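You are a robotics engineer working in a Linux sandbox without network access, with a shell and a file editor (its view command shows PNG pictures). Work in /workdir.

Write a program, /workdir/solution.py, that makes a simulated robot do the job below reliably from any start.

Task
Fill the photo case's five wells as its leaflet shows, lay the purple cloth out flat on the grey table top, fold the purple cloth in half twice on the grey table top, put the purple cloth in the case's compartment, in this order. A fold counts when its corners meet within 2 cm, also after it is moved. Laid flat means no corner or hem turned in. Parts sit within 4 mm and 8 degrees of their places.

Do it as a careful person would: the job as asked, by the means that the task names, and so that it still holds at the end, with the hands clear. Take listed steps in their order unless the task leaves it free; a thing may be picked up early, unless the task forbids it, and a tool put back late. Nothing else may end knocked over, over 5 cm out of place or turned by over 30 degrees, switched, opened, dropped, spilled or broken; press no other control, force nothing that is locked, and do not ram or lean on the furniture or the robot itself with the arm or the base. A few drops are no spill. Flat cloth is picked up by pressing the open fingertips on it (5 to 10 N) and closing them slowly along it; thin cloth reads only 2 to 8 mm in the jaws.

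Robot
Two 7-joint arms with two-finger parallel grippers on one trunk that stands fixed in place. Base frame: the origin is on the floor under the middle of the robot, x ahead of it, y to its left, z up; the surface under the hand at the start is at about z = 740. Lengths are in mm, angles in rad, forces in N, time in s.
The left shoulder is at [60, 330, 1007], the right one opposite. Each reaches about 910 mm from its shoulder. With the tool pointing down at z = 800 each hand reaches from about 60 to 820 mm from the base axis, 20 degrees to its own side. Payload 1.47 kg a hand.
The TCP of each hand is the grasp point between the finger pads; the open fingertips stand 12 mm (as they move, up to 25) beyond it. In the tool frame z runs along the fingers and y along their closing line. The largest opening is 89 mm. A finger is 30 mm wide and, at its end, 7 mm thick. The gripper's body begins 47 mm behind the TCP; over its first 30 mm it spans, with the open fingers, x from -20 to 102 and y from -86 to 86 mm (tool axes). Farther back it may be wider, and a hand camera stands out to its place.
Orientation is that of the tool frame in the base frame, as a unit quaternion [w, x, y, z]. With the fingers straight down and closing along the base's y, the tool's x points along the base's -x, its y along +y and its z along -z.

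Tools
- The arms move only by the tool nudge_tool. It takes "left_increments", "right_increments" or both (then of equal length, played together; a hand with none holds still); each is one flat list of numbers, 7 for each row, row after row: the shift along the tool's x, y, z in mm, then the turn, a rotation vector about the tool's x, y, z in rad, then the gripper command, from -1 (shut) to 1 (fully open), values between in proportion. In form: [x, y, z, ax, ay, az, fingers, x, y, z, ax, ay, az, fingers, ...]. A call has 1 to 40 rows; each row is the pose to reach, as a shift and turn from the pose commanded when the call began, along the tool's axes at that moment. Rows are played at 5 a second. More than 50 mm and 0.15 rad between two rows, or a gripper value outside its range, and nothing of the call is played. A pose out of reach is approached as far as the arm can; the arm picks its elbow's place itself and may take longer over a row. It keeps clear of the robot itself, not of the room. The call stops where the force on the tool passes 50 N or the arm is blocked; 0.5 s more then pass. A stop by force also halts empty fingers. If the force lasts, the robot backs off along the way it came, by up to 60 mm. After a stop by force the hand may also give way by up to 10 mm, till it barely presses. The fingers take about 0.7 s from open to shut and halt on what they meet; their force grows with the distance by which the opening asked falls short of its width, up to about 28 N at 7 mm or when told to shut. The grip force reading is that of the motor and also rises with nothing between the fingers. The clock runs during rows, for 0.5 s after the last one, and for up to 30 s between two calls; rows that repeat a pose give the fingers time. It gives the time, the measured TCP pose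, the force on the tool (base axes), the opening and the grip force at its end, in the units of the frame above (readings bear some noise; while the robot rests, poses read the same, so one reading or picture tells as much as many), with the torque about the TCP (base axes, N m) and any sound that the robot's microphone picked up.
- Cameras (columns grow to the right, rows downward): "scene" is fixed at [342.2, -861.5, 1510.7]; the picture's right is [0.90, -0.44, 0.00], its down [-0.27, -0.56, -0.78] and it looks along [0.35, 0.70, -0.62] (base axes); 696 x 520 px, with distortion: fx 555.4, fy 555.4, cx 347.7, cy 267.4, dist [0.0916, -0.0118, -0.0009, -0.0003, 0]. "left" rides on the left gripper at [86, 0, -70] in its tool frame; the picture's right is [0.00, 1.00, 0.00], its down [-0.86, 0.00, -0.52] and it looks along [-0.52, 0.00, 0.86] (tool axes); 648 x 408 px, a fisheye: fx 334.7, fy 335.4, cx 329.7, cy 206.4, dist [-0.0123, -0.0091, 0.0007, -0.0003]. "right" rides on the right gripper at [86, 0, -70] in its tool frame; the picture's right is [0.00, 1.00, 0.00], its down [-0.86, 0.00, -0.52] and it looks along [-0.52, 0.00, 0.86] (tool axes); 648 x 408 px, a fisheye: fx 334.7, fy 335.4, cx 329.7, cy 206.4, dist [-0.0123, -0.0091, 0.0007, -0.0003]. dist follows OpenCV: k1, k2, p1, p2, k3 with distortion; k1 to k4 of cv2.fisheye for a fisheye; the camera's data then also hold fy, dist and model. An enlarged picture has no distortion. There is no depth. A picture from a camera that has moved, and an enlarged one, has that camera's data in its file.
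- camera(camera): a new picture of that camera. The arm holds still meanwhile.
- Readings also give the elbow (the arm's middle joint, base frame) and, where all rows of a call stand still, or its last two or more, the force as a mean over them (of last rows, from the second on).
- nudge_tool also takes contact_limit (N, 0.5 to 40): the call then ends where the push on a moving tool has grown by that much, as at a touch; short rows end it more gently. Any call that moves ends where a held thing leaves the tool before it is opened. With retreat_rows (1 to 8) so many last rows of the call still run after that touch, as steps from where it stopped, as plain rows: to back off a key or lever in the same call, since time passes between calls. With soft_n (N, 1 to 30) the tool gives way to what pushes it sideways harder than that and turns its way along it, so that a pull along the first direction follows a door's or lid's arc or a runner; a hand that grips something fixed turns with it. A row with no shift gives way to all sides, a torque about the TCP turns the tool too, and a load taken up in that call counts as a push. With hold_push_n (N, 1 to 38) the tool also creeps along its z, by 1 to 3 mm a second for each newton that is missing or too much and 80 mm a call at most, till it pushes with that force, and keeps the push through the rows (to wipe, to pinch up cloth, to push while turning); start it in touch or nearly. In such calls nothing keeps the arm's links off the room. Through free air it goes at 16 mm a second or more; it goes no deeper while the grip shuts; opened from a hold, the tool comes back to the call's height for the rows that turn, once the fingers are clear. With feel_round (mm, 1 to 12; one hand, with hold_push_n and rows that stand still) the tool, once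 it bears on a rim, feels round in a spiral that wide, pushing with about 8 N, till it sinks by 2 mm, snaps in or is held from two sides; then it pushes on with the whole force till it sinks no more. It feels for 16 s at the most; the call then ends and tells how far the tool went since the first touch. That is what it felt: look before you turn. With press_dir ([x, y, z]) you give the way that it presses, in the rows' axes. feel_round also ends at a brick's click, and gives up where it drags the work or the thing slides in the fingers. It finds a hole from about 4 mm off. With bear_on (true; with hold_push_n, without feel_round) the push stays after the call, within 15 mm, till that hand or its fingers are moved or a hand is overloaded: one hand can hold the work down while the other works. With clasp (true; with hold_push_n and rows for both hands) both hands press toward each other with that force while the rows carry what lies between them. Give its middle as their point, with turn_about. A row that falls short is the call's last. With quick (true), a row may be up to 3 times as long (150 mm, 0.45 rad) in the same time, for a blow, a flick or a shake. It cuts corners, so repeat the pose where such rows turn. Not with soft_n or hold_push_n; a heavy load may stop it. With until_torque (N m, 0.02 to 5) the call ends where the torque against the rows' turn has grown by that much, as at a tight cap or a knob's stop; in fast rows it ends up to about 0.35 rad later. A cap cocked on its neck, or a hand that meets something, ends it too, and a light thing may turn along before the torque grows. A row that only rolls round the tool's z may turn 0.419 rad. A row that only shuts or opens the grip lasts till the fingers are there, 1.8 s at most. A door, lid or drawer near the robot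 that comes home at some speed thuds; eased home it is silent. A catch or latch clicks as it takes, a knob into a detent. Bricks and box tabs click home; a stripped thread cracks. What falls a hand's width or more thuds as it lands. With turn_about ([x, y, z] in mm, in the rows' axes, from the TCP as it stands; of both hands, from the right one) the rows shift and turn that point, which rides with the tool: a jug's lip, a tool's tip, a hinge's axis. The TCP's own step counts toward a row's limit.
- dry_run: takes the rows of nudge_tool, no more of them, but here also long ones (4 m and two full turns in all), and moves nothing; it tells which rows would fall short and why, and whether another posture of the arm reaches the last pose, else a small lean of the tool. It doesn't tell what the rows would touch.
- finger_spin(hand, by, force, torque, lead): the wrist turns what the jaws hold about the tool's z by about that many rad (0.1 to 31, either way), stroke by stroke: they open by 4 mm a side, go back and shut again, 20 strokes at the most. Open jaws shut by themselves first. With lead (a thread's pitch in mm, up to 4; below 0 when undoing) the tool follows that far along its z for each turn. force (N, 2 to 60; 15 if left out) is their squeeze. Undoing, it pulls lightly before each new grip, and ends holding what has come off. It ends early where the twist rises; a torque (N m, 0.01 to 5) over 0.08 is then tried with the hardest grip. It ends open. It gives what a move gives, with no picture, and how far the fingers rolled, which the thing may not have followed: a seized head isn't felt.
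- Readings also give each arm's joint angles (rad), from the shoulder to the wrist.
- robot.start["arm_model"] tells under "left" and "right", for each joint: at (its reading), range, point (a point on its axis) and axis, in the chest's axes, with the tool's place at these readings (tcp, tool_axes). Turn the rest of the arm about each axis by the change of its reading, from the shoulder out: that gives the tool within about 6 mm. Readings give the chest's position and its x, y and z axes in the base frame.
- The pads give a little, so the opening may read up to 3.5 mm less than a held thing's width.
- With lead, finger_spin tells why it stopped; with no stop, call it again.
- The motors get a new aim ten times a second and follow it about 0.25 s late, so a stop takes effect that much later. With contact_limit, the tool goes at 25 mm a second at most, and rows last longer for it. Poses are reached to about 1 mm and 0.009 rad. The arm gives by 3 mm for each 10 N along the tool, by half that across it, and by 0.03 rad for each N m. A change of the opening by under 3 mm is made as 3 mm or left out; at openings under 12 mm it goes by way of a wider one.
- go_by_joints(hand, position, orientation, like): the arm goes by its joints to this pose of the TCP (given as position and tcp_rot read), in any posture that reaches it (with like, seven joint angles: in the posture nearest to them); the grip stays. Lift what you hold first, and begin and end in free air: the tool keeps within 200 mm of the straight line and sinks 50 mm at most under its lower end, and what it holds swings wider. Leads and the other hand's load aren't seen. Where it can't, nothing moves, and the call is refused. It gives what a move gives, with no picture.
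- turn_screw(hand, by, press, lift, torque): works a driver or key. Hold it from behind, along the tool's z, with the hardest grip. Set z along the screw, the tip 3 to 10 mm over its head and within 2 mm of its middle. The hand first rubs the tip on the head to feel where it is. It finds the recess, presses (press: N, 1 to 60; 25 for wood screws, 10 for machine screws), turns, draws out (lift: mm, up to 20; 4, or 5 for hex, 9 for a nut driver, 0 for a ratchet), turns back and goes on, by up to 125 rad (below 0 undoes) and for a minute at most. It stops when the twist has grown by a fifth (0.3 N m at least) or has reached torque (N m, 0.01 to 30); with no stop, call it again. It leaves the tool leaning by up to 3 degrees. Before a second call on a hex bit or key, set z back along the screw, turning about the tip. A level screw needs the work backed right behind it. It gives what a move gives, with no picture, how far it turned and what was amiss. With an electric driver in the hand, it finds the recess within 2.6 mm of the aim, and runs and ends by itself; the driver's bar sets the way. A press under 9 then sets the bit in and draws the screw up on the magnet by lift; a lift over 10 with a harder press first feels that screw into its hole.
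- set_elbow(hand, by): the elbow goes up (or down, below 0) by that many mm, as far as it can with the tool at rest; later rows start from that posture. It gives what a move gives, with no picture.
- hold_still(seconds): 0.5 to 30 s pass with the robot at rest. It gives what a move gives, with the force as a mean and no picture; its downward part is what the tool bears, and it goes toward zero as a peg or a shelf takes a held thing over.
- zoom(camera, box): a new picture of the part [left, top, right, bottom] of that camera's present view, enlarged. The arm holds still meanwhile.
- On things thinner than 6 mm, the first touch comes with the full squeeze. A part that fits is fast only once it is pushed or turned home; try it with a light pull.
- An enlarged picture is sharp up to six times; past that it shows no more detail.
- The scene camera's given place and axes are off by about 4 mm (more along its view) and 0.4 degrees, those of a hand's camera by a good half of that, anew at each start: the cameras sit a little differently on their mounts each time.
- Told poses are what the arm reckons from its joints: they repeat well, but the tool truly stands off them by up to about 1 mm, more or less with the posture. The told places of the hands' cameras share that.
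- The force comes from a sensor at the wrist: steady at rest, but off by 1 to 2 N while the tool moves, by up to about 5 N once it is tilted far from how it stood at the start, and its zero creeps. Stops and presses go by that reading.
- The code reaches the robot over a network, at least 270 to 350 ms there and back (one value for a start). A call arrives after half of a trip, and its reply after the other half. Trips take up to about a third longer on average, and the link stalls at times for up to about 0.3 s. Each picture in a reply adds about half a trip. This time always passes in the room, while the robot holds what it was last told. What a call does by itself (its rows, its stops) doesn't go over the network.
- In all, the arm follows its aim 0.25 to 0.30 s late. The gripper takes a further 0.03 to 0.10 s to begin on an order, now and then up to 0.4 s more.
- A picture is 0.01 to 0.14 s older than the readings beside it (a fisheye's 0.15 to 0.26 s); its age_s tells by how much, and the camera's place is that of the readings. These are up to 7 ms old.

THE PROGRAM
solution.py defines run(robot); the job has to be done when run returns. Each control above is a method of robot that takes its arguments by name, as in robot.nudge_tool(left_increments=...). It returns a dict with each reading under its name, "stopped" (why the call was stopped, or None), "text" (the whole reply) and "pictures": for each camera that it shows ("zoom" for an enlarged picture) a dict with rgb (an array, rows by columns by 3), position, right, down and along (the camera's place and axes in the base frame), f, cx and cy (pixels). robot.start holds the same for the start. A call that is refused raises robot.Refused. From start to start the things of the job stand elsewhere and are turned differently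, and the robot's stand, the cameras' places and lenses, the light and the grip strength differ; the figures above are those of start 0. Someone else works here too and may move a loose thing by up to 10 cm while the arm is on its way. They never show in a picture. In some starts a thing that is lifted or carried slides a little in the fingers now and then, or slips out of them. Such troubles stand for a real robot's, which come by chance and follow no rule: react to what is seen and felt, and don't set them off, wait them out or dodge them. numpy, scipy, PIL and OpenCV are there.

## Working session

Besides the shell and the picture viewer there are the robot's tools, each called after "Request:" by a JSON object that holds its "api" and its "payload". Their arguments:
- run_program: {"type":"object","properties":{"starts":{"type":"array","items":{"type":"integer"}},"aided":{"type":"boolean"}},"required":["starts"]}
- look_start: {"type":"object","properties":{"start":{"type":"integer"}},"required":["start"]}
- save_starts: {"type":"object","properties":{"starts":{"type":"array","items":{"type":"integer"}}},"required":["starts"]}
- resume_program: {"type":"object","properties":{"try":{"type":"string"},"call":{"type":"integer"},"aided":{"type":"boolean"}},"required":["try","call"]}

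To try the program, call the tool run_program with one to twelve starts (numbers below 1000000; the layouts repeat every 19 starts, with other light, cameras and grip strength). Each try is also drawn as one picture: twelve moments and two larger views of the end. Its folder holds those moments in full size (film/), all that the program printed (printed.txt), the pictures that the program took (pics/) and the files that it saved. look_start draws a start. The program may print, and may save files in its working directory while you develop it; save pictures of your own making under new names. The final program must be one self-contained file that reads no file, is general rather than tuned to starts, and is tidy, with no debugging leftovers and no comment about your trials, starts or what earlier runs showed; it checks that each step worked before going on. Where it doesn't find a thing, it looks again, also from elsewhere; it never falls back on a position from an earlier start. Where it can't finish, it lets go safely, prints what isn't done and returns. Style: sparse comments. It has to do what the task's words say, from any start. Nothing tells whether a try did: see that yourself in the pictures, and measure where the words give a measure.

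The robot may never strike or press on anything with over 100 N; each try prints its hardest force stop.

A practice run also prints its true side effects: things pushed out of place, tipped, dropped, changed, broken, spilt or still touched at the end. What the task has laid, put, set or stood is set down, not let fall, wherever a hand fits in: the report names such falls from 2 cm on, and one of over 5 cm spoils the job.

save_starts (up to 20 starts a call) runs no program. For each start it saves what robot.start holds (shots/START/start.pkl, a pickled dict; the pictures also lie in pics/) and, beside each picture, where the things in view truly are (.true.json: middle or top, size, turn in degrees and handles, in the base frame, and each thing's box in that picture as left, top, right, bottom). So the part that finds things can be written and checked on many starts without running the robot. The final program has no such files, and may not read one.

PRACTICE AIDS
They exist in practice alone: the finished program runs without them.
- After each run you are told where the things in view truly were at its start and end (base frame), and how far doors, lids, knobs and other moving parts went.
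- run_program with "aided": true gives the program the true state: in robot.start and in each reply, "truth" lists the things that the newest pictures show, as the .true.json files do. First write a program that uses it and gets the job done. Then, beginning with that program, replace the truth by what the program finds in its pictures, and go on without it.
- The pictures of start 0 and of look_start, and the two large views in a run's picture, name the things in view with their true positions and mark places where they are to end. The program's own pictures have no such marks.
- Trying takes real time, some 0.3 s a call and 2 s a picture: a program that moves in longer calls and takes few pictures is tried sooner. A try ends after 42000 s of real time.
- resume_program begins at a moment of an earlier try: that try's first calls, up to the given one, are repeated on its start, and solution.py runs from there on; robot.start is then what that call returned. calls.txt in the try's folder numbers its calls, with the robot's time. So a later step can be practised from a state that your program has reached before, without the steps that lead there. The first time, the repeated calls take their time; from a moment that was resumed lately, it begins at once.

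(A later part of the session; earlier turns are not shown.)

```bash
cd /workdir && cat src/partsee.py src/room.py
```

```text
# ---------------------------------------------------------------- seeing the parts

class Kind:
    """A turned part: its profile as (height, radius, colour of the stretch that ends there), from the foot up."""

    def __init__(self, name, key_colour, diameter, profile, rims):
        self.name, self.key_colour, self.radius, self.rims = name, key_colour, diameter / 2, np.array(rims, float)
        self.profile = np.array([(0, 0)] + [point[:2] for point in profile], float)
        self.colours = [point[2] for point in profile]
        self.height = self.profile[:, 0].max()

    @cache
    def stencil(self, slant):
        """Per colour, spots in the picture plane and their weights, for a view `slant` degrees off the axis."""
        sine, cosine = np.sin(np.radians(slant)), np.cos(np.radians(slant))
        names = sorted({colour for colour in self.colours if colour})
        canvas, depth = np.zeros((101, 101), int), []
        around = heading(np.arange(0, 360, 1.5))
        for start, end, colour in zip(self.profile, self.profile[1:], self.colours):
            for height, radius in np.linspace(start, end, int(1.5 * norm(end - start)) + 2):
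                height, (front, side) = height - self.height / 2, (radius * around).T
                label = np.full(len(side), names.index(colour) + 1 if colour else -1)
                depth.append(np.c_[height * cosine + front * sine, height * sine - front * cosine, side, label])
        depth = np.vstack(depth)
        _, along, across, label = np.round(depth[np.argsort(depth[:, 0])]).astype(int).T
        canvas[across + 50, along + 50] = label
        spots, stencil = lattice((-50, -50), (51, 51), 2), {}
        for label, colour in enumerate(names, 1):
            inside = canvas == label
            halo = (cv2.dilate(np.uint8(inside), disc(5)) > 0) & ~inside & (canvas >= 0)
            weights = (inside - 0.8 * halo * inside.sum() / max(halo.sum(), 1))[::2, ::2] * 8 / ((canvas > 0).sum() + (canvas != 0).sum())
            stencil[colour] = spots[weights != 0], weights[weights != 0]
        return stencil


# In the leaflet's order; each stands upright in the well of its own width.
KINDS = [
    Kind("puck light", "white", 52,
         [(0, 26, None), (28.5, 26, None), (28.5, 23, "white"), (32, 22, "white"), (33, 0, "white")],
         [(1.5, 25.9), (28.4, 26), (31.5, 22)]),
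    Kind("macro lens", "black", 38.5,
         [(0, 18.6, "black"), (8, 19, "black"), (30, 19, "black"), (38, 18.6, "black"), (38, 15.4, "black"), (38, 0, "blue")],
         [(0, 18.6), (38, 18.65), (38, 15.45)]),
    Kind("ball head", "blue", 29,
         [(0, 14.4, "blue"), (30, 14.4, "blue"), (34, 11, "blue"), (41, 8, None), (46, 4, None),
          (46, 12.5, "black"), (51, 12.5, "black"), (51, 3, "black"), (56, 3, None), (56, 0, None)],
         [(0.7, 14.3), (30, 14.4), (46.5, 12.6), (50.9, 12.35), (55.6, 3)]),
    Kind("putty pot", "green", 33.7,
         [(0, 16.5, "cream"), (27, 16.5, "cream"), (36, 16.75, "green"), (36, 0, "green")],
         [(1.3, 16.5), (27.3, 16.7), (35.4, 16.65)]),
    Kind("lens spray", "yellow", 22,
         [(0, 11, "yellow"), (41, 11, "yellow"), (46, 7.5, "yellow"), (62, 7.5, "white"), (62, 0, "white")],
         [(1.2, 10.9), (45.8, 7.7), (61.2, 7.45)]),
]


class Part:
    def __init__(self, kind, centre, axis, score=0.0):
        self.kind, self.centre, self.axis, self.score = kind, np.array(centre, float), unit(axis), score
        self.foot = self.centre - self.axis * kind.height / 2
        self.tilt = angle_between(axis, UP)

    def moved(self, shift, rot=np.eye(3)):
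        return Part(self.kind, shift + rot @ self.centre, rot @ self.axis, self.score)

    def distance(self, points):
        offset = points - self.centre
        along = offset @ self.axis
        side = np.linalg.norm(offset - along[..., None] * self.axis, axis=-1) - self.kind.radius
        along = np.abs(along) - self.kind.height / 2
        return np.hypot(np.maximum(side, 0), np.maximum(along, 0)) + np.minimum(np.maximum(side, along), 0)

    def frame(self, eye):
        side = unit(np.cross(self.axis, eye - self.centre))
        return np.array([np.cross(side, self.axis), side, self.axis])

    def visible_edges(self, eye, sunk):
        """Points and outward directions on the rims and flanks that show, in `frame` from the foot."""
        eye, kind, points, outward = self.frame(eye) @ (eye - self.foot), self.kind, [], []
        for height, radius in kind.rims:
            rim, out = ring(UP * height, radius, int(2.5 * radius) + 6)
            points.append(rim)
            outward.append(np.cross(np.cross(UP, out), eye - rim))
        for (low, radius), (high, other) in zip(kind.profile, kind.profile[1:]):
            for sense in (-1, 1) if high - low > 4.5 and abs(radius - other) < 0.5 else ():
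                out = at(heading(sense * np.degrees(np.arccos(min(radius / eye[0], 1)))), 0)
                heights = np.arange(low + 2, high - 1, 2)
                points.append(radius * out + np.outer(heights, UP))
                outward.append(np.tile(out, (len(heights), 1)))
        points, outward = np.vstack(points), unit(np.vstack(outward))
        sight = points[:, None] + unit(eye - points)[:, None] * np.arange(1, 70, 1.0)[:, None]
        girth = np.interp(sight[..., 2], kind.profile[1:-1, 0], kind.profile[1:-1, 1], left=0, right=0)
        shown = ~(np.hypot(sight[..., 0], sight[..., 1]) < girth - 0.9).any(1) & (points[:, 2] >= sunk)
        return points[shown], outward[shown]


TOPPLED = [at(heading(yaw) * np.sin(np.radians(tilt)), np.cos(np.radians(tilt)))
           for tilt, step in ((30, 45), (50, 30), (68, 15), (90, 15), (110, 30)) for yaw in range(0, 360, step)]


def match_part(view, kind, guess, reach, ground, axes):
    """The pose within `reach` of the guess whose colours best match the picture."""
    sight, span = unit(view.origin - guess), 2 * int(reach / 2) + 52
    plane = np.array([unit(np.cross(view.axes[:, 1], -sight)), unit(np.cross(-sight, np.cross(view.axes[:, 1], -sight)))])
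    patch = guess + lattice((-span, -span), (span + 1, span + 1), 2) @ plane
    tone = view.tone(patch)
    fields = {colour: np.float32(likeness(tone, colour)) for colour in kind.stencil(0)}
    best = Part(kind, guess, UP, -1.0)
    for axis in axes:
        along, score = unit(plane @ axis + 1e-6), -0.1 * (axis[2] < 0.99)
        for colour, (spots, weights) in kind.stencil(5 * round(angle_between(axis, sight) / 5)).items():
            kernel = np.zeros((53, 53), np.float32)
            np.add.at(kernel, tuple(np.round(spots @ [along, left_of(along)] / 2).astype(int).T[::-1] + 26), weights)
            score = score + cv2.matchTemplate(fields[colour], kernel, cv2.TM_CCORR)
        row, column = np.unravel_index(score.argmax(), score.shape)
        if score[row, column] > best.score:
            height = ground + kind.height / 2 * abs(axis[2]) + kind.radius * norm(axis[:2])
            best = Part(kind, view.on_plane(view.project(patch[row + 26, column + 26]), height), axis, float(score[row, column]))
    return best


def spot_parts(view, kinds, allowed, ground):
    """Likely places of those kinds in a wide picture, the likeliest first."""
    grid = lattice(*FIELD, 3)
    tone, free, found = view.tone(at(grid, TABLE_Z + 30)), allowed(grid), []
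    for kind in kinds:
        field = np.float32(likeness(tone, kind.key_colour) * np.isfinite(tone[..., 0]))
        blobs = (cv2.GaussianBlur(field, (0, 0), kind.radius / 6) - cv2.GaussianBlur(field, (0, 0), kind.radius / 2.5)) * free
        peaks = np.argwhere((blobs == ndimage.maximum_filter(blobs, 15)) & (blobs > 0.08))
        for row, column in sorted(peaks, key=lambda peak: -blobs[tuple(peak)])[:4]:
            found.append(match_part(view, kind, at(grid[row, column], TABLE_Z + 30), 24, ground(grid[row, column]), [UP] + TOPPLED))
    return sorted(found, key=lambda part: -part.score)


def refine_part(views, part, reaches=(6, 4, 2.5, 1.5, 1), slack=(20, 20, 20, 10, 10), sunk=0.0):
    """The part fitted to the edges in the pictures; its score is the share of its edges that was seen."""
    for reach in reaches:
        tilts = part.frame(part.centre + [1.0, 0.37, 0.21])[:2]
        edges = {view: (*part.visible_edges(view.origin, sunk), part.frame(view.origin)) for view in views}

        def swing(values):
            return Rotation.from_rotvec(np.radians(values[3:]) @ tilts).as_matrix()

        def outline(values, view):
            points, outward, frame = edges[view]
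            return part.centre + values[:3] + (points - UP * part.kind.height / 2) @ frame @ swing(values).T, outward @ frame

        values, seen = fit_edges(views, outline, np.zeros(5), (reach,), any_step, slack)
        part = Part(part.kind, part.centre + values[:3], swing(values) @ part.axis, seen)
    return part


def locate_part(views, kind, guess, reach, ground):
    """The best fit near the guess, upright or toppled."""
    best = Part(kind, guess, UP)
    for axes in ([UP], TOPPLED):
        for view in views:
            match = match_part(view, kind, guess, reach, ground, axes)
            if match.score > 0.1:
                best = max(best, refine_part(views, match), key=lambda part: part.score)
            if best.score > 0.72:
                return best
    return best


# ---------------------------------------------------------------- what stands where

WELL_PLAY = 1.0


class Room:
    def __init__(self, robot):
        self.robot = robot
        self.table = self.case = self.board = self.leaflet = self.heap = None
        self.cloth = self.overview = None
        self.wells, self.parts = {}, {}
        self.sightings, self.false_leads = [], []

    def survey(self):
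        robot, left, right = self.robot, self.robot.left, self.robot.right
        for x, y in ((480, -230), (420, -160), (550, -300)):
            robot.follow({left: [(*left.vantage(at([x, y + 490], TABLE_Z), 590, 90, -18), MAX_OPENING)],
                          right: [(*right.vantage(at([x, y], TABLE_Z), 590, 270, -26, 26), MAX_OPENING)]})
            views = [robot.look(left), robot.look(right)]
            for hand, view in zip((left, right), views):
                hand.cast = view.cast = colour_cast(view)
            self.table = find_table(*views)
            if self.take_in(views) and self.heap:
                return
        raise GiveUp("the case or the cloth was not found")

    def take_in(self, views):
        case, heap = find_case(views[-1], self.table), find_heap(views, self.table)
        if heap is not None:
            self.cloth, self.heap = heap.mean(0), Prism(heap, TABLE_Z + 55)
        if case is not None:
            self.case, self.board, self.overview = case, find_board(views[-1], self.table), views[-1]
            known = [thing for thing in (self.case, self.board, self.heap) if thing]
            self.leaflet = find_leaflet(views[-1], self.table, known) or self.leaflet
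            say("  room", self.table.centre, case.centre, case.yaw, self.cloth)
        return case is not None

    def look_for_case(self):
        robot, hand = self.robot, self.robot.right
        for yaw in (270, 180, 90):
            target = at(np.minimum(self.case.centre, [550, -180]), TABLE_Z)
            robot.travel(hand, *hand.vantage(target, 560, yaw, -24, 24))
            if self.take_in([robot.look(hand)]):
                return
        raise GiveUp("the case was not found")

    def check_case(self, view):
        """Look for the case anew unless the picture shows it where it was."""
        case = find_case(view, self.table)
        if case is None or np.abs(case.corners() - self.case.corners()).max() > 15:
            self.robot.rearrange({})
            self.look_for_case()

    def compartment(self):
        return Box(self.case.point(COMPARTMENT_AT), self.case.yaw, *COMPARTMENT_SIZE)

    def foam(self):
        return Box(self.case.point(FOAM_AT), self.case.yaw, *FOAM_SIZE)

    def well_view(self, yaw, distance=290, along=0):
        hand, target = self.robot.right, at(self.case.point(np.add(FOAM_AT, [0, along])), CASE_TOP)
        yaw += bearing(target - hand.shoulder)
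        self.robot.travel(hand, *hand.vantage(target, distance, yaw, -12 if distance > 250 else 0, 20))
        return self.robot.zoom(hand, target, 0.42 * distance)

    def measure_wells(self, first_yaw):
        """Find the wells, give each its part by width, and learn how the right camera sits."""
        kinds = sorted(KINDS, key=lambda kind: -kind.radius)
        views = [self.well_view(first_yaw)]
        wells = find_wells(views[0], self.foam())
        if wells is None or np.abs(wells[:, 2] - [kind.radius + WELL_PLAY for kind in kinds]).max() > 2:
            return False
        wells[:, 2] = [kind.radius + WELL_PLAY for kind in kinds]
        views += [self.well_view(*pose) for pose in ((-70, 180, -50), (-160,), (-250,), (-250, 180, 50))]
        mount, places, seen = calibrate(views, wells)
        say("  calibrated", mount, seen * 100)
        if seen > 0.8:
            self.robot.right.mount = mount
            self.overview.remount(mount)
            self.case = find_case(self.overview, self.table) or self.case
            self.wells = dict(zip(kinds, self.case.local(places)))
        return seen > 0.8

    def well(self, kind):
        return self.case.point(self.wells[kind])

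    def ground(self, xy):
        if self.case.gap(xy) < 0:
            return CASE_FLOOR if self.compartment().gap(xy) < 0 else CASE_TOP
        return BOARD_TOP if self.board and self.board.gap(xy) < 0 else TABLE_Z

    def look_for_parts(self, kinds, attempt):
        """Note roughly where those parts are; each attempt looks from another place."""
        robot, hand = self.robot, self.robot.right
        corner = self.table.centre - self.table.half
        shift, yaw = (((240, 220), 270), ((240, 260), 180), ((200, 180), 90), ((300, 420), 270))[attempt % 4]
        robot.travel(hand, *hand.vantage(at(corner + shift, TABLE_Z), 480, yaw, -15, 20), MAX_OPENING)
        robot.untangle(hand)
        view = robot.look(hand)
        self.parts = {kind: part for kind, part in self.parts.items() if kind not in kinds}

        def allowed(grid):
            free = (self.table.gap(grid) < (15 if attempt < 2 else 90)) & (grid[..., 0] < corner[0] + 450)
            free &= np.linalg.norm(grid - hand.shoulder[:2], axis=-1) < 730
            if self.leaflet:
                free &= self.leaflet.gap(grid) > 20
            return free & (self.case.gap(grid) > 0) if attempt == 0 else free

        self.sightings = [part for part in spot_parts(view, kinds, allowed, self.ground) if part.score > 0.12]
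        self.parts.update({kind: leads[0] for kind in kinds if (leads := self.leads(kind))})
        for kind in kinds: say("  spotted", kind.name, [(p.centre[:2].round().tolist(), round(p.score * 100)) for p in self.leads(kind)])  # dev

    def leads(self, kind):
        """The sightings of that kind, the most promising first."""
        def promise(part):
            def here(others):
                return [other for other in others if norm((other.centre - part.centre)[:2]) < 24]

            rival = any(other.score > part.score for other in here(self.sightings))
            refuted = sum(other.kind is kind for other in here(self.false_leads))
            return part.score - 0.15 * rival - 0.25 * refuted - 0.3 * (self.foam().gap(part.centre) < 10)

        return sorted((part for part in self.sightings if part.kind is kind), key=promise, reverse=True)

    def furniture(self):
        return [thing for thing in (self.case, self.board, self.leaflet) if thing]

    def obstacles(self):
        case = self.case
        walls = [Box(case.point(middle), case.yaw, *size, CASE_TOP) for middle, size in CASE_BLOCKS]
        neighbour = Box(self.table.centre - [0, TABLE_SIZE[1] + 10], 0, *TABLE_SIZE, TABLE_Z + 70)
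        stand = [Box(hand.shoulder, 0, 150, 150, hand.shoulder[2] + 80) for hand in self.robot.hands]
        return walls + self.furniture()[1:] + stand + [neighbour, Box([0, 0], 0, 380, 940, TABLE_Z + 20)]

    def clearance(self, hand, position, rot, opening, skip=None):
        """How far the gripper and the wrist stay from what stands on the table, and from its top but for the fingertips."""
        things = self.obstacles() + [part for kind, part in self.parts.items() if kind is not skip]
        local = gripper_points(round(opening))
        points = np.vstack([position + local @ rot.T, hand.shoulder + Posture(hand, position, rot).wrist])
        height = points[:, 2] - TABLE_Z + np.r_[np.where(local[:, 2] > -20, 12, 0), 0]
        gaps = np.min([height] + [thing.distance(points) for thing in things], axis=0)
        return float(min(gaps[:-1].min(), gaps[-1] - 75))
```

```bash
cd /workdir && grep -v '^\[' runs/066_start176/log.txt | cut -c1-200 | head -90; echo; ./lx 066_start176 20 62 170
```

```text
  room [599.5, -10.0] [386.0, -108.3] 100.0 [368.6, 146.4]
  calibrated [-2.0, -1.5, 0.4, 1.5, 0.4, -0.3] 99.7
  spotted puck light [([524.0, -385.0], 52), ([233.0, -376.0], 23), ([232.0, -82.0], 22), ([303.0, -439.0], 22)]
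  spotted macro lens [([279.0, -396.0], 59), ([189.0, -47.0], 35), ([183.0, -390.0], 31), ([355.0, -344.0], 45)]
  spotted ball head [([351.0, -347.0], 49), ([285.0, -396.0], 41), ([455.0, -382.0], 14)]
  spotted putty pot [([453.0, -371.0], 70)]
  spotted lens spray [([395.0, -374.0], 68)]
  inspect puck light [524.5, -384.8, 765.9] 0.2 82.0 [524.0, -384.0, 765.0]
  grasp [524.5, -384.8, 788.8] -165.0 0.0 21.4 70.0
  at grip [-0.1, 0.3, -0.4] 80.4
  held [0.1, 0.3, 0.5] 0.1 89.2
  well [0.0, 0.0]
  depth -0.0
  seated? puck light [1.5, -0.2, 1.2] 0.4 79.1
  inspect macro lens [279.0, -398.0, 768.5] 1.0 84.8 [278.0, -398.0, 768.0]
  grasp [280.7, -392.0, 793.8] 75.0 15.0 13.0 56.5
  at grip [-0.2, -1.2, 1.6] 75.5
  spotted macro lens [([410.0, -238.0], 66), ([354.0, -344.0], 51), ([483.0, -232.0], 51), ([410.0, -186.0], 41)]
  spotted ball head [([352.0, -348.0], 53)]
  spotted putty pot [([452.0, -371.0], 64)]
  spotted lens spray [([395.0, -374.0], 60)]
  inspect macro lens [403.4, -246.3, 769.9] 120.5 33.3 [292.0, -307.0, 759.0]
  inspect macro lens [332.2, -338.7, 766.0] 2.6 22.7 [292.0, -307.0, 759.0]
  spotted macro lens [([184.0, 120.0], 41), ([473.0, -235.0], 56), ([408.0, -245.0], 65), ([405.0, -187.0], 39)]
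  spotted ball head [([357.0, -348.0], 34), ([454.0, -353.0], 23)]
  spotted putty pot [([452.0, -371.0], 73)]
  spotted lens spray [([397.0, -374.0], 49)]
  inspect macro lens [180.3, 109.1, 755.1] 3.1 45.8 [292.0, -307.0, 759.0]
  inspect macro lens [472.3, -230.9, 782.5] 8.5 28.8 [292.0, -307.0, 759.0]
  spotted macro lens [([405.0, -166.0], 38), ([411.0, -225.0], 63), ([354.0, -336.0], 41), ([477.0, -214.0], 52)]
  spotted ball head [([352.0, -347.0], 51)]
  spotted putty pot [([452.0, -371.0], 63)]
  spotted lens spray [([393.0, -375.0], 67)]
  inspect macro lens [397.2, -184.4, 790.9] 109.3 28.7 [292.0, -307.0, 759.0]
  inspect macro lens [405.2, -242.4, 779.1] 12.5 30.5 [292.0, -307.0, 759.0]
  spotted macro lens [([297.0, -310.0], 54), ([539.0, -518.0], 45), ([355.0, -344.0], 40), ([474.0, -228.0], 49)]
  spotted ball head [([352.0, -347.0], 43), ([618.0, -586.0], 27), ([455.0, -384.0], 13)]
  spotted putty pot [([453.0, -371.0], 69)]
  spotted lens spray [([395.0, -374.0], 69)]
  inspect macro lens [294.3, -308.1, 761.1] 95.8 55.0 [292.0, -307.0, 759.0]
  grasp [292.8, -306.7, 785.2] -43.5 0.0 -2.5 56.5
  at grip [-1.5, 0.2, -2.0] 81.0
  spotted macro lens [([354.0, -344.0], 49), ([483.0, -232.0], 52), ([410.0, -238.0], 66), ([410.0, -186.0], 39)]
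  spotted ball head [([352.0, -348.0], 55), ([461.0, -350.0], 15)]
  spotted putty pot [([452.0, -371.0], 63)]
  spotted lens spray [([395.0, -375.0], 57)]
  inspect macro lens [333.1, -337.5, 764.2] 2.9 23.0 [292.0, -305.0, 759.0]
  inspect macro lens [476.0, -234.2, 774.2] 67.8 42.9 [292.0, -305.0, 759.0]
  spotted macro lens [([182.0, 133.0], 39), ([407.0, -193.0], 39), ([408.0, -244.0], 66), ([473.0, -235.0], 56)]
  spotted ball head [([359.0, -346.0], 31), ([455.0, -372.0], 19)]
  spotted putty pot [([452.0, -371.0], 73)]
  spotted lens spray [([395.0, -374.0], 51)]
  inspect macro lens [182.3, 129.8, 746.4] 88.3 45.7 [292.0, -305.0, 759.0]
  inspect macro lens [412.7, -235.6, 783.5] 109.4 27.5 [292.0, -305.0, 759.0]
  spotted macro lens [([405.0, -166.0], 34), ([411.0, -228.0], 59), ([477.0, -214.0], 48), ([356.0, -336.0], 32)]
  spotted ball head [([353.0, -347.0], 48)]
  spotted putty pot [([452.0, -371.0], 64)]
  spotted lens spray [([393.0, -376.0], 68)]
  inspect macro lens [403.2, -186.5, 786.2] 15.9 27.1 [292.0, -305.0, 759.0]
  inspect macro lens [405.4, -245.7, 770.2] 14.7 34.4 [292.0, -305.0, 759.0]
  spotted macro lens [([298.0, -310.0], 57), ([539.0, -518.0], 43), ([355.0, -344.0], 42), ([476.0, -228.0], 46)]
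  spotted ball head [([352.0, -347.0], 44), ([650.0, -567.0], 29), ([628.0, -535.0], 27), ([455.0, -382.0], 14)]
  spotted putty pot [([453.0, -371.0], 69)]
  spotted lens spray [([395.0, -374.0], 68)]
  inspect macro lens [292.3, -305.8, 759.1] 89.4 78.9 [292.0, -305.0, 759.0]
  grasp [290.8, -304.4, 783.4] -44.1 0.0 -4.3 56.5
  at grip [0.5, -0.7, -0.2] 83.2
  spotted macro lens [([300.0, -310.0], 54), ([354.0, -344.0], 46), ([410.0, -238.0], 55), ([408.0, -182.0], 43)]
  spotted ball head [([352.0, -348.0], 58), ([459.0, -364.0], 17)]
  spotted putty pot [([452.0, -371.0], 63)]
  spotted lens spray [([395.0, -375.0], 58)]
  inspect macro lens [293.0, -305.1, 758.5] 88.5 77.9 [293.0, -305.0, 759.0]
  grasp [291.6, -303.6, 773.9] -45.5 0.0 -6.3 47.5
  spotted macro lens [([354.0, -344.0], 47), ([484.0, -231.0], 47), ([412.0, -240.0], 59), ([410.0, -186.0], 43)]
  spotted ball head [([352.0, -348.0], 58), ([464.0, -345.0], 16)]
  spotted putty pot [([452.0, -371.0], 62)]
  spotted lens spray [([395.0, -372.0], 54)]
  inspect macro lens [352.0, -346.8, 772.4] 102.1 31.4 [293.0, -305.0, 759.0]
  inspect macro lens [477.2, -234.1, 774.5] 67.8 40.6 [293.0, -305.0, 759.0]
  spotted macro lens [([182.0, 126.0], 37), ([405.0, -193.0], 41), ([408.0, -245.0], 64), ([474.0, -235.0], 56)]
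  spotted ball head [([357.0, -348.0], 33), ([455.0, -375.0], 24)]
  spotted putty pot [([452.0, -371.0], 74)]
  spotted lens spray [([395.0, -374.0], 48)]
  inspect macro lens [180.9, 110.0, 757.9] 3.2 41.2 [293.0, -305.0, 759.0]
  inspect macro lens [403.0, -185.4, 791.2] 14.5 25.3 [293.0, -305.0, 759.0]
  spotted macro lens [([409.0, -166.0], 40), ([412.0, -228.0], 63), ([353.0, -336.0], 39), ([478.0, -216.0], 52)]
  spotted ball head [([351.0, -347.0], 57)]
  spotted putty pot [([452.0, -371.0], 60)]
  spotted lens spray [([393.0, -374.0], 65)]
  inspect macro lens [425.2, -169.6, 779.1] 91.9 27.7 [293.0, -305.0, 759.0]

[20] {right: 10} t=38 R[513,-386,881] F[-0.2,-0.1,0.4] w88 q[0.5,0.1,-0.6,2.2,0.1,0.8,-0.3]
[21] zoom {camera: right,box: [217,49,443,272]}
  inspect puck light [524,-384,765] 0.2 82 [524,-384,765]
  grasp [524,-384,788] -165 0 21 70
[22] {right: 5} t=41 R[524,-384,816] F[0.1,0,0.3] w70 q[0.5,0.3,-0.6,2.2,0.2,0.7,-0.6]
[23] {right: 7,contact_limit: 5} t=44 R[524,-384,788] F[-0.5,-0.1,0.4] w70 q[0.5,0.3,-0.6,2.2,0.3,0.6,-0.6]
[24] zoom {camera: right,box: [208,145,452,385]}
  at grip [-0.1,0.3,-0.4] 80
[25] {right: 5} t=47 R[524,-385,789] F[-0.6,0.6,0.9] w51 q[0.5,0.3,-0.6,2.2,0.3,0.6,-0.6]
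[26] {right: 4} t=48 R[524,-384,865] F[-0.2,0,-0.3] w51 q[0.5,0.2,-0.6,2.2,0.1,0.8,-0.5]
[27] {right: 7} t=51 R[318,-243,865] F[-0.2,-0.1,-0.4] w51 q[0.7,-0.6,-0.4,2.8,-0.3,0.9,-0.3]
[28] zoom {camera: right,box: [208,145,452,385]}
  held [0.1,0.3,0.5] 0.1 89
[29] zoom {camera: right,box: [249,68,409,225]}
  well [0,0]
[30] {right: 4} t=54 R[334,-227,817] F[-0.3,0.1,0] w51 q[0.7,-0.3,-0.4,2.8,-0.2,0.6,-0.3]
[31] {right: 11,contact_limit: 3} t=57 R[336,-227,792] F[-0.6,-0.2,0.5] w51 q[0.7,-0.2,-0.4,2.9,-0.2,0.5,-0.3] !! ["stopped in row 11 (right hand): touch
  depth -0
[32] {right: 5} t=59 R[336,-227,792] F[-0.3,0,0.2] w61 q[0.7,-0.2,-0.4,2.9,-0.2,0.5,-0.3]
[33] {right: 3} t=61 R[335,-227,852] F[-0.2,-0.1,0] w61 q[0.7,-0.4,-0.4,2.8,-0.2,0.8,-0.3]
[34] {right: 5} t=63 R[381,-235,966] F[0,-0.1,0.2] w61 q[0.7,-0.7,-0.4,2.6,-0.2,0.9,-0.3]
[35] zoom {camera: right,box: [196,20,463,283]}
[36] {right: 12} t=67 R[382,-193,966] F[-0.4,-0.3,0.1] w61 q[0.3,-0.5,0.2,2.5,-0.1,1,1.4]
[37] zoom {camera: right,box: [197,20,464,282]}
  seated? puck light [1.5,-0.2,1.2] 0.4 79
[38] {right: 7} t=70 R[306,-394,881] F[-0.4,0,0.2] w88 q[-0,-0.4,-0.3,2.7,-0.1,1.1,1.3]
[39] zoom {camera: right,box: [217,48,442,271]}
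[40] {right: 10} t=73 R[297,-401,882] F[0.1,-0.2,0.5] w88 q[0.2,-0.5,-0.5,2.7,-0.2,1.2,0.2]
[41] zoom {camera: right,box: [217,47,443,271]}
  inspect macro lens [279,-398,768] 1 84 [278,-398,768]
  grasp [280,-392,793] 75 15 13 56
[42] {right: 14} t=78 R[280,-391,827] F[-0.3,0,-0.1] w56 q[-0.2,-0.6,0.1,3,-0.3,0.8,2]
[43] {right: 8,contact_limit: 5} t=80 R[281,-392,793] F[-0.4,0,-0.1] w56 q[-0.2,-0.5,0.2,3.1,-0.3,0.6,2]
[44] zoom {camera: right,box: [212,145,451,380]}
  at grip [-0.2,-1.2,1.6] 75
[45] {right: 5} t=84 R[281,-392,793] F[-0.5,0,0.2] w37 q[-0.2,-0.5,0.2,3.1,-0.3,0.6,2]
[46] {right: 4} t=85 R[281,-391,870] F[-0.1,0.2,-0.7] w37 q[-0.1,-0.7,0.1,3,-0.2,1,1.9]
[47] {right: 7} t=87 R[374,-256,870] F[0,-0.1,0.2] w27 q[0.1,-0.4,0.3,2.7,-0.2,0.8,1.7] !! ['stopped in row 5 (right hand): the held thing left the tool; the commanded po
[48] {right: 10} t=90 R[418,-210,1129] F[-0.2,0,0] w88 q[0.4,-0.5,-0,2.1,-0.1,1.3,0.4]
[49] camera {camera: right}
  spotted macro lens [([410,-238],66),([354,-344],51),([483,-232],51),([410,-186],41)]
  spotted ball head [([352,-348],53)]
  spotted putty pot [([452,-371],64)]
  spotted lens spray [([395,-374],60)]
[50] {right: 6} t=94 R[399,-238,899] F[-0.5,-0.4,0] w88 q[0.4,-0.3,-0.1,2.6,-0.1,0.9,0.4]
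[51] zoom {camera: right,box: [214,48,441,272]}
[52] {right: 10} t=97 R[406,-248,900] F[0.1,-0.1,0.3] w88 q[0.6,-0.3,-0.3,2.5,-0.1,0.9,-0.8]
[53] zoom {camera: right,box: [216,49,442,272]}
  inspect macro lens [403,-246,769] 120 33 [292,-307,759]
[54] {right: 4} t=100 R[346,-352,889] F[-0.1,0.2,0.3] w88 q[0.3,-0.6,-0.4,2.8,-0.3,0.9,-0.7]
[55] zoom {camera: right,box: [218,48,444,271]}
[56] {right: 10} t=103 R[343,-340,889] F[-0.5,0.1,0.2] w88 q[0.1,-0.6,-0.1,2.8,-0.1,0.9,0.4]
[57] zoom {camera: right,box: [217,48,443,271]}
  inspect macro lens [332,-338,766] 2.6 22 [292,-307,759]
[58] {right: 10} t=107 R[400,-267,1127] F[-0.1,0.1,0] w88 q[-0.1,-0.4,0.4,2,-0.1,1.6,1.8]
[59] camera {camera: right}
  spotted macro lens [([184,120],41),([473,-235],56),([408,-245],65),([405,-187],39)]
  spotted ball head [([357,-348],34),([454,-353],23)]
  spotted putty pot [([452,-371],73)]
  spotted lens spray [([397,-374],49)]
[60] {right: 12} t=113 R[176,124,880] F[-0.1,-0.3,0.3] w88 q[0.4,0.2,1,2.2,-0.2,0.9,1.9]
[61] zoom {camera: right,box: [219,51,443,274]}
[62] {right: 10} t=117 R[174,112,880] F[-0.2,0,0.2] w88 q[0.2,0.2,1.1,2.2,-0.2,0.9,0.7]
```

```bash
cd /workdir && awk '/PHASE check/{f=1} f' runs/066_start177/log.txt | cut -c1-190 | head -70; grep 'seated? macro' runs/066_start177/log.txt
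```

```text
PHASE check
[339] {left: 8, right: 8} real=2.6/2020 t=745.4 L[369.9,429.4,1031.8] F[-0.4,0.1,-0.6] w88.6 q[0.8,-0.8,-0.8,2.3,-0.6,1.5,-1.4] R[369.9,-429.6,1030.8] F[-0.4,0.7,-0.2] w88.6 q[-0.5,-0.5,0.1,
[340] {right: 7} real=1.9/2022 t=747.8 R[420.7,-190.4,966.6] F[-0.8,0.6,-0.2] w88.6 q[-0.1,-0.2,0.3,2.3,0.3,1.2,-2.0] !! ['hardest press of base, trunk or arm so far: 55 N', 'stops so far: 3
[341] zoom {camera: right, box: [197.0, 22.0, 463.0, 285.0]} real=1.0/2023
[342] {right: 13} real=2.8/2026 t=751.7 R[381.0,-182.2,966.9] F[-0.1,0.6,-0.5] w88.6 q[-0.3,-0.7,0.6,2.6,0.5,1.0,-0.6] !! ['hardest press of base, trunk or arm so far: 55 N', 'stops so far: 
[343] zoom {camera: right, box: [196.0, 20.0, 463.0, 283.0]} real=0.9/2027
  seated? puck light [-2.4, -1.1, 1.7] 0.1 60.3
  seated? macro lens [-0.1, 0.0, 6.2] 0.2 44.2
  seated? ball head [-0.9, -0.9, 1.4] 0.8 74.6
  seated? putty pot [-0.3, -0.8, 2.0] 0.2 92.8
  seated? lens spray [-0.9, -0.9, 0.8] 0.1 90.5
[344] {right: 9} real=2.3/2029 t=754.8 R[510.2,-241.4,1202.3] F[-0.7,0.4,-0.5] w88.6 q[-0.3,-0.0,0.2,1.4,0.4,1.7,-1.6] !! ['hardest press of base, trunk or arm so far: 55 N', 'stops so far: 
[345] camera {camera: right} real=1.3/2030
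  room [647.5, -58.0] [510.1, -192.4] -13.9 [560.4, -197.5]
[346] {right: 9} real=2.5/2034 t=758.4 R[385.7,-170.7,885.8] F[-0.4,0.8,-0.5] w88.6 q[-0.1,-0.3,0.6,2.5,0.2,0.9,-1.6] !! ['hardest press of base, trunk or arm so far: 55 N', 'stops so far: 3
[347] zoom {camera: right, box: [242.0, 72.0, 419.0, 247.0]} real=1.0/2035
[348] {right: 10} real=2.2/2037 t=761.6 R[375.1,-167.5,886.2] F[-0.3,0.6,-0.1] w88.6 q[-0.3,-0.4,0.8,2.6,0.3,0.9,-0.4] !! ['hardest press of base, trunk or arm so far: 55 N', 'stops so far: 
[349] zoom {camera: right, box: [240.0, 68.0, 418.0, 244.0]} real=1.0/2038
  inspect macro lens [384.5, -161.3, 779.3] 3.9 38.2 [384.0, -164.0, 771.0]
[350] {right: 2} real=1.3/2039 t=763.6 R[375.1,-167.5,887.1] F[-0.6,0.5,-0.1] w88.6 q[-0.3,-0.4,0.8,2.6,0.4,0.9,-0.4] !! ['hardest press of base, trunk or arm so far: 55 N', 'stops so far: 3
[351] zoom {camera: right, box: [215.0, 48.0, 440.0, 271.0]} real=1.0/2040
[352] {right: 10} real=2.4/2043 t=766.8 R[374.7,-154.3,886.0] F[-0.6,0.8,-0.6] w88.6 q[-0.5,-0.5,1.0,2.5,0.5,0.9,0.7] !! ['hardest press of base, trunk or arm so far: 55 N', 'stops so far: 3
[353] zoom {camera: right, box: [217.0, 47.0, 444.0, 271.0]} real=1.0/2044
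  inspect macro lens [373.9, -161.5, 769.1] 92.9 28.1 [384.0, -164.0, 771.0]
[354] {right: 7} real=2.2/2046 t=769.8 R[466.6,-258.3,1128.8] F[-0.4,0.6,-0.3] w88.6 q[-0.5,-0.5,0.5,2.1,0.3,1.3,-0.0] !! ['hardest press of base, trunk or arm so far: 55 N', 'stops so far: 
[355] set_elbow {hand: right, by: 10.67547871757671} real=1.1/2047 t=771.1 R[466.4,-257.9,1128.3] F[-1.0,0.5,-0.2] w88.6 q[-0.3,-0.5,0.4,2.1,0.2,1.3,0.0] !! ['hardest press of base, trunk or
[356] camera {camera: right} real=1.0/2048
  spotted macro lens [([244.0, -93.0], 36), ([238.0, -136.0], 35), ([452.0, -191.0], 23), ([388.0, -163.0], 26)]
[357] {right: 9} real=2.4/2051 t=774.5 R[235.4,-101.3,879.3] F[-0.5,0.6,-0.1] w88.6 q[0.2,-0.7,0.7,2.8,0.5,1.0,-0.2] !! ['hardest press of base, trunk or arm so far: 55 N', 'stops so far: 3'
[358] zoom {camera: right, box: [215.0, 46.0, 442.0, 270.0]} real=1.0/2052
[359] {right: 10} real=2.4/2055 t=777.8 R[248.8,-102.9,880.5] F[-0.3,0.7,-0.3] w88.6 q[0.4,-0.5,0.5,2.8,0.3,0.9,-1.3] !! ['hardest press of base, trunk or arm so far: 55 N', 'stops so far: 3
[360] zoom {camera: right, box: [216.0, 47.0, 442.0, 270.0]} real=1.1/2056
  inspect macro lens [237.5, -59.5, 767.6] 78.8 44.8 [384.0, -164.0, 771.0]
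[361] {right: 3} real=1.5/2057 t=780.0 R[262.2,-124.3,871.5] F[-0.2,0.7,-0.4] w88.6 q[0.3,-0.3,0.5,2.6,0.1,1.1,-1.2] !! ['hardest press of base, trunk or arm so far: 55 N', 'stops so far: 3'
[362] zoom {camera: right, box: [216.0, 48.0, 442.0, 272.0]} real=1.0/2058
[363] {right: 10} real=2.2/2061 t=783.2 R[249.5,-121.0,873.4] F[-0.2,0.8,-0.3] w88.6 q[0.2,-0.4,0.7,2.6,0.2,1.1,-0.1] !! ['hardest press of base, trunk or arm so far: 55 N', 'stops so far: 3
[364] zoom {camera: right, box: [217.0, 47.0, 443.0, 270.0]} real=1.0/2062
  inspect macro lens [189.8, -141.9, 744.8] 124.6 8.8 [384.0, -164.0, 771.0]
[365] {right: 17} real=3.7/2066 t=788.1 R[448.5,-314.4,1129.3] F[-0.3,1.1,-0.4] w88.6 q[-0.7,-0.4,0.7,1.9,-0.0,1.6,1.6] !! ['hardest press of base, trunk or arm so far: 55 N', 'stops so far:
[366] camera {camera: right} real=1.0/2067
  spotted macro lens [([237.0, -295.0], 44), ([186.0, -434.0], 42), ([443.0, -197.0], 26), ([388.0, -171.0], 29)]
[367] {right: 8} real=2.4/2069 t=791.4 R[264.4,-278.7,870.0] F[0.0,0.8,-0.1] w88.6 q[-0.4,-0.7,0.6,2.8,0.4,1.2,1.3] !! ['hardest press of base, trunk or arm so far: 55 N', 'stops so far: 3']
[368] zoom {camera: right, box: [216.0, 47.0, 442.0, 271.0]} real=1.0/2070
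[369] {right: 10} real=2.3/2073 t=794.7 R[255.6,-287.5,874.0] F[-0.1,0.6,-0.3] w88.6 q[-0.1,-0.7,0.3,2.8,0.2,1.2,0.2] !! ['hardest press of base, trunk or arm so far: 55 N', 'stops so far: 3
[370] zoom {camera: right, box: [216.0, 47.0, 442.0, 270.0]} real=1.2/2074
  inspect macro lens [232.9, -311.0, 745.7] 84.0 30.5 [384.0, -164.0, 771.0]
[371] {right: 9} real=2.3/2077 t=798.1 R[225.8,-461.8,864.2] F[-0.3,0.8,-0.1] w88.6 q[-0.6,-0.3,-0.1,2.6,-0.0,1.3,0.4] !! ['hardest press of base, trunk or arm so far: 55 N', 'stops so far: 
[372] zoom {camera: right, box: [217.0, 48.0, 443.0, 272.0]} real=1.0/2078
[373] {right: 12} real=2.7/2080 t=801.8 R[220.4,-472.2,862.5] F[-0.4,0.4,-0.2] w88.6 q[-0.5,-0.3,-0.2,2.6,-0.1,1.3,-0.8] !! ['hardest press of base, trunk or arm so far: 55 N', 'stops so far
[374] zoom {camera: right, box: [217.0, 48.0, 443.0, 272.0]} real=0.9/2081
  inspect macro lens [208.0, -448.6, 767.5] 86.1 23.8 [384.0, -164.0, 771.0]
[375] {right: 14} real=3.0/2085 t=806.3 R[550.3,-121.5,1129.3] F[-0.7,0.6,-0.2] w88.6 q[0.1,0.1,0.2,1.4,0.2,1.5,-1.3] !! ['hardest press of base, trunk or arm so far: 55 N', 'stops so far: 3
[376] camera {camera: right} real=1.0/2086
  spotted macro lens [([635.0, -304.0], 37), ([662.0, -207.0], 30), ([449.0, -174.0], 26), ([389.0, -158.0], 30)]
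[377] {right: 8} real=2.4/2089 t=809.7 R[631.8,-315.1,885.4] F[-0.5,0.7,-0.2] w88.6 q[-0.0,0.4,0.0,1.7,-0.0,1.0,-1.2] !! ['hardest press of base, trunk or arm so far: 55 N', 'stops so far: 3
[378] zoom {camera: right, box: [215.0, 47.0, 441.0, 271.0]} real=0.9/2089
[379] {right: 10} real=2.3/2092 t=813.0 R[623.0,-303.5,885.7] F[-0.3,1.0,0.0] w88.6 q[0.2,0.4,-0.1,1.8,0.1,1.0,0.0] !! ['hardest press of base, trunk or arm so far: 55 N', 'stops so far: 3']
[380] zoom {camera: right, box: [218.0, 47.0, 443.0, 270.0]} real=1.1/2093
  inspect macro lens [647.1, -313.6, 758.1] 10.6 21.1 [384.0, -164.0, 771.0]
[381] {right: 4} real=1.6/2095 t=815.4 R[650.5,-207.6,884.9] F[-0.3,0.8,-0.1] w88.6 q[0.2,0.5,-0.1,1.6,0.0,1.1,0.0] !! ['hardest press of base, trunk or arm so far: 55 N', 'stops so far: 3']
[382] zoom {camera: right, box: [217.0, 47.0, 443.0, 271.0]} real=1.0/2096
[383] {right: 10} real=2.3/2098 t=818.6 R[659.7,-217.7,884.0] F[-0.2,1.0,0.0] w88.6 q[0.1,0.6,0.2,1.5,-0.1,1.1,-1.1] !! ['hardest press of base, trunk or arm so far: 55 N', 'stops so far: 3'
[384] zoom {camera: right, box: [215.0, 47.0, 442.0, 271.0]} real=0.9/2099
  inspect macro lens [663.4, -229.3, 740.0] 6.7 16.2 [384.0, -164.0, 771.0]
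[385] {right: 8} real=2.2/2101 t=821.8 R[489.3,-321.4,1128.9] F[-0.8,0.7,0.1] w88.6 q[-0.2,-0.1,0.1,1.7,0.3,1.6,-1.7] !! ['hardest press of base, trunk or arm so far: 55 N', 'stops so far: 3
[386] camera {camera: right} real=1.1/2103
  spotted macro lens [([194.0, -313.0], 40), ([596.0, -569.0], 32), ([193.0, -414.0], 46), ([236.0, -97.0], 36)]
[387] {right: 10} real=2.5/2106 t=825.4 R[251.2,-317.8,865.0] F[-0.1,0.8,0.1] w88.6 q[-0.1,-0.3,0.2,2.7,0.0,1.3,-1.6] !! ['hardest press of base, trunk or arm so far: 55 N', 'stops so far: 3
[388] zoom {camera: right, box: [219.0, 46.0, 446.0, 270.0]} real=1.0/2106
[389] {right: 12} real=2.8/2109 t=829.1 R[243.5,-310.7,870.0] F[-0.1,0.6,-0.1] w88.6 q[-0.3,-0.4,0.4,2.7,0.1,1.4,-0.5] !! ['hardest press of base, trunk or arm so far: 55 N', 'stops so far: 
  seated? macro lens [0.9, 1.0, 1.7] 0.5 38.0
  seated? macro lens [-0.2, 1.3, 3.2] 0.4 35.5
  seated? macro lens [0.1, 0.3, -2.8] 0.4 42.2
  seated? macro lens [0.6, -0.1, 0.1] 0.5 43.1
  seated? macro lens [-0.1, 0.0, 6.2] 0.2 44.2
```

```bash
cd /workdir && for d in runs/066_start*; do echo == $d; grep -m1 -n 'hardest press' $d/log.txt | cut -c1-420; grep -o 'hardest press[^,]*N' $d/log.txt | uniq -c; grep -c 'stopped in row' $d/log.txt; tail -3 $d/printed.txt; done 2>&1 | head -80; ls runs/066_start177; cat lx
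```

```text
== runs/066_start176
5
Stopped: the macro lens was not found. Not done: fill the wells, lay the cloth flat, fold the cloth, fold the cloth again, put the cloth in the compartment.
== runs/066_start177
96:[68] {right: 15, contact_limit: 8} real=18.5/185 t=124.1 R[528.5,-2.2,831.5] F[-0.7,0.2,-1.5] w38.2 q[-1.7,-1.0,2.7,1.9,-1.5,1.4,2.8] !! ['the right wrist leant on something, up to 39 N', 'hardest press of base, trunk or arm so far: 32 N', 'stops so far: 1', 'stopped in row 11 (right hand): the arm was blo
18
Stopped: the macro lens was not found. Not done: fill the wells.
== runs/066_start178
16
Done: the wells are filled and the cloth lies folded in the compartment.
== runs/066_start179
14
Done: the wells are filled and the cloth lies folded in the compartment.
== runs/066_start180
26
Done: the wells are filled and the cloth lies folded in the compartment.
== runs/066_start181
15
Done: the wells are filled and the cloth lies folded in the compartment.
== runs/066_start182
24
Done: the wells are filled and the cloth lies folded in the compartment.
== runs/066_start183
17
Done: the wells are filled and the cloth lies folded in the compartment.
== runs/066_start184
18
Done: the wells are filled and the cloth lies folded in the compartment.
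== runs/066_start185
19
Done: the wells are filled and the cloth lies folded in the compartment.
== runs/066_start186
19
Done: the wells are filled and the cloth lies folded in the compartment.
== runs/066_start187
21
Done: the wells are filled and the cloth lies folded in the compartment.
calls.txt
film
film.png
log.txt
pics
pk
printed.txt
solution.py
#!/bin/bash
# lx RUN_start from to : compact log lines between call numbers
awk -v a=$2 -v b=$3 '/^\[/{n=substr($1,2)+0} n>=a && n<=b' /workdir/runs/$1/log.txt | sed 's/ real=[0-9./]*//; s/\.0\b//g; s/, /,/g; s/the force on the tool changed by as much as was asked.*/touch/' | sed -E 's/([0-9]{2,})\.[0-9]/\1/g' | cut -c1-${4:-200}
```

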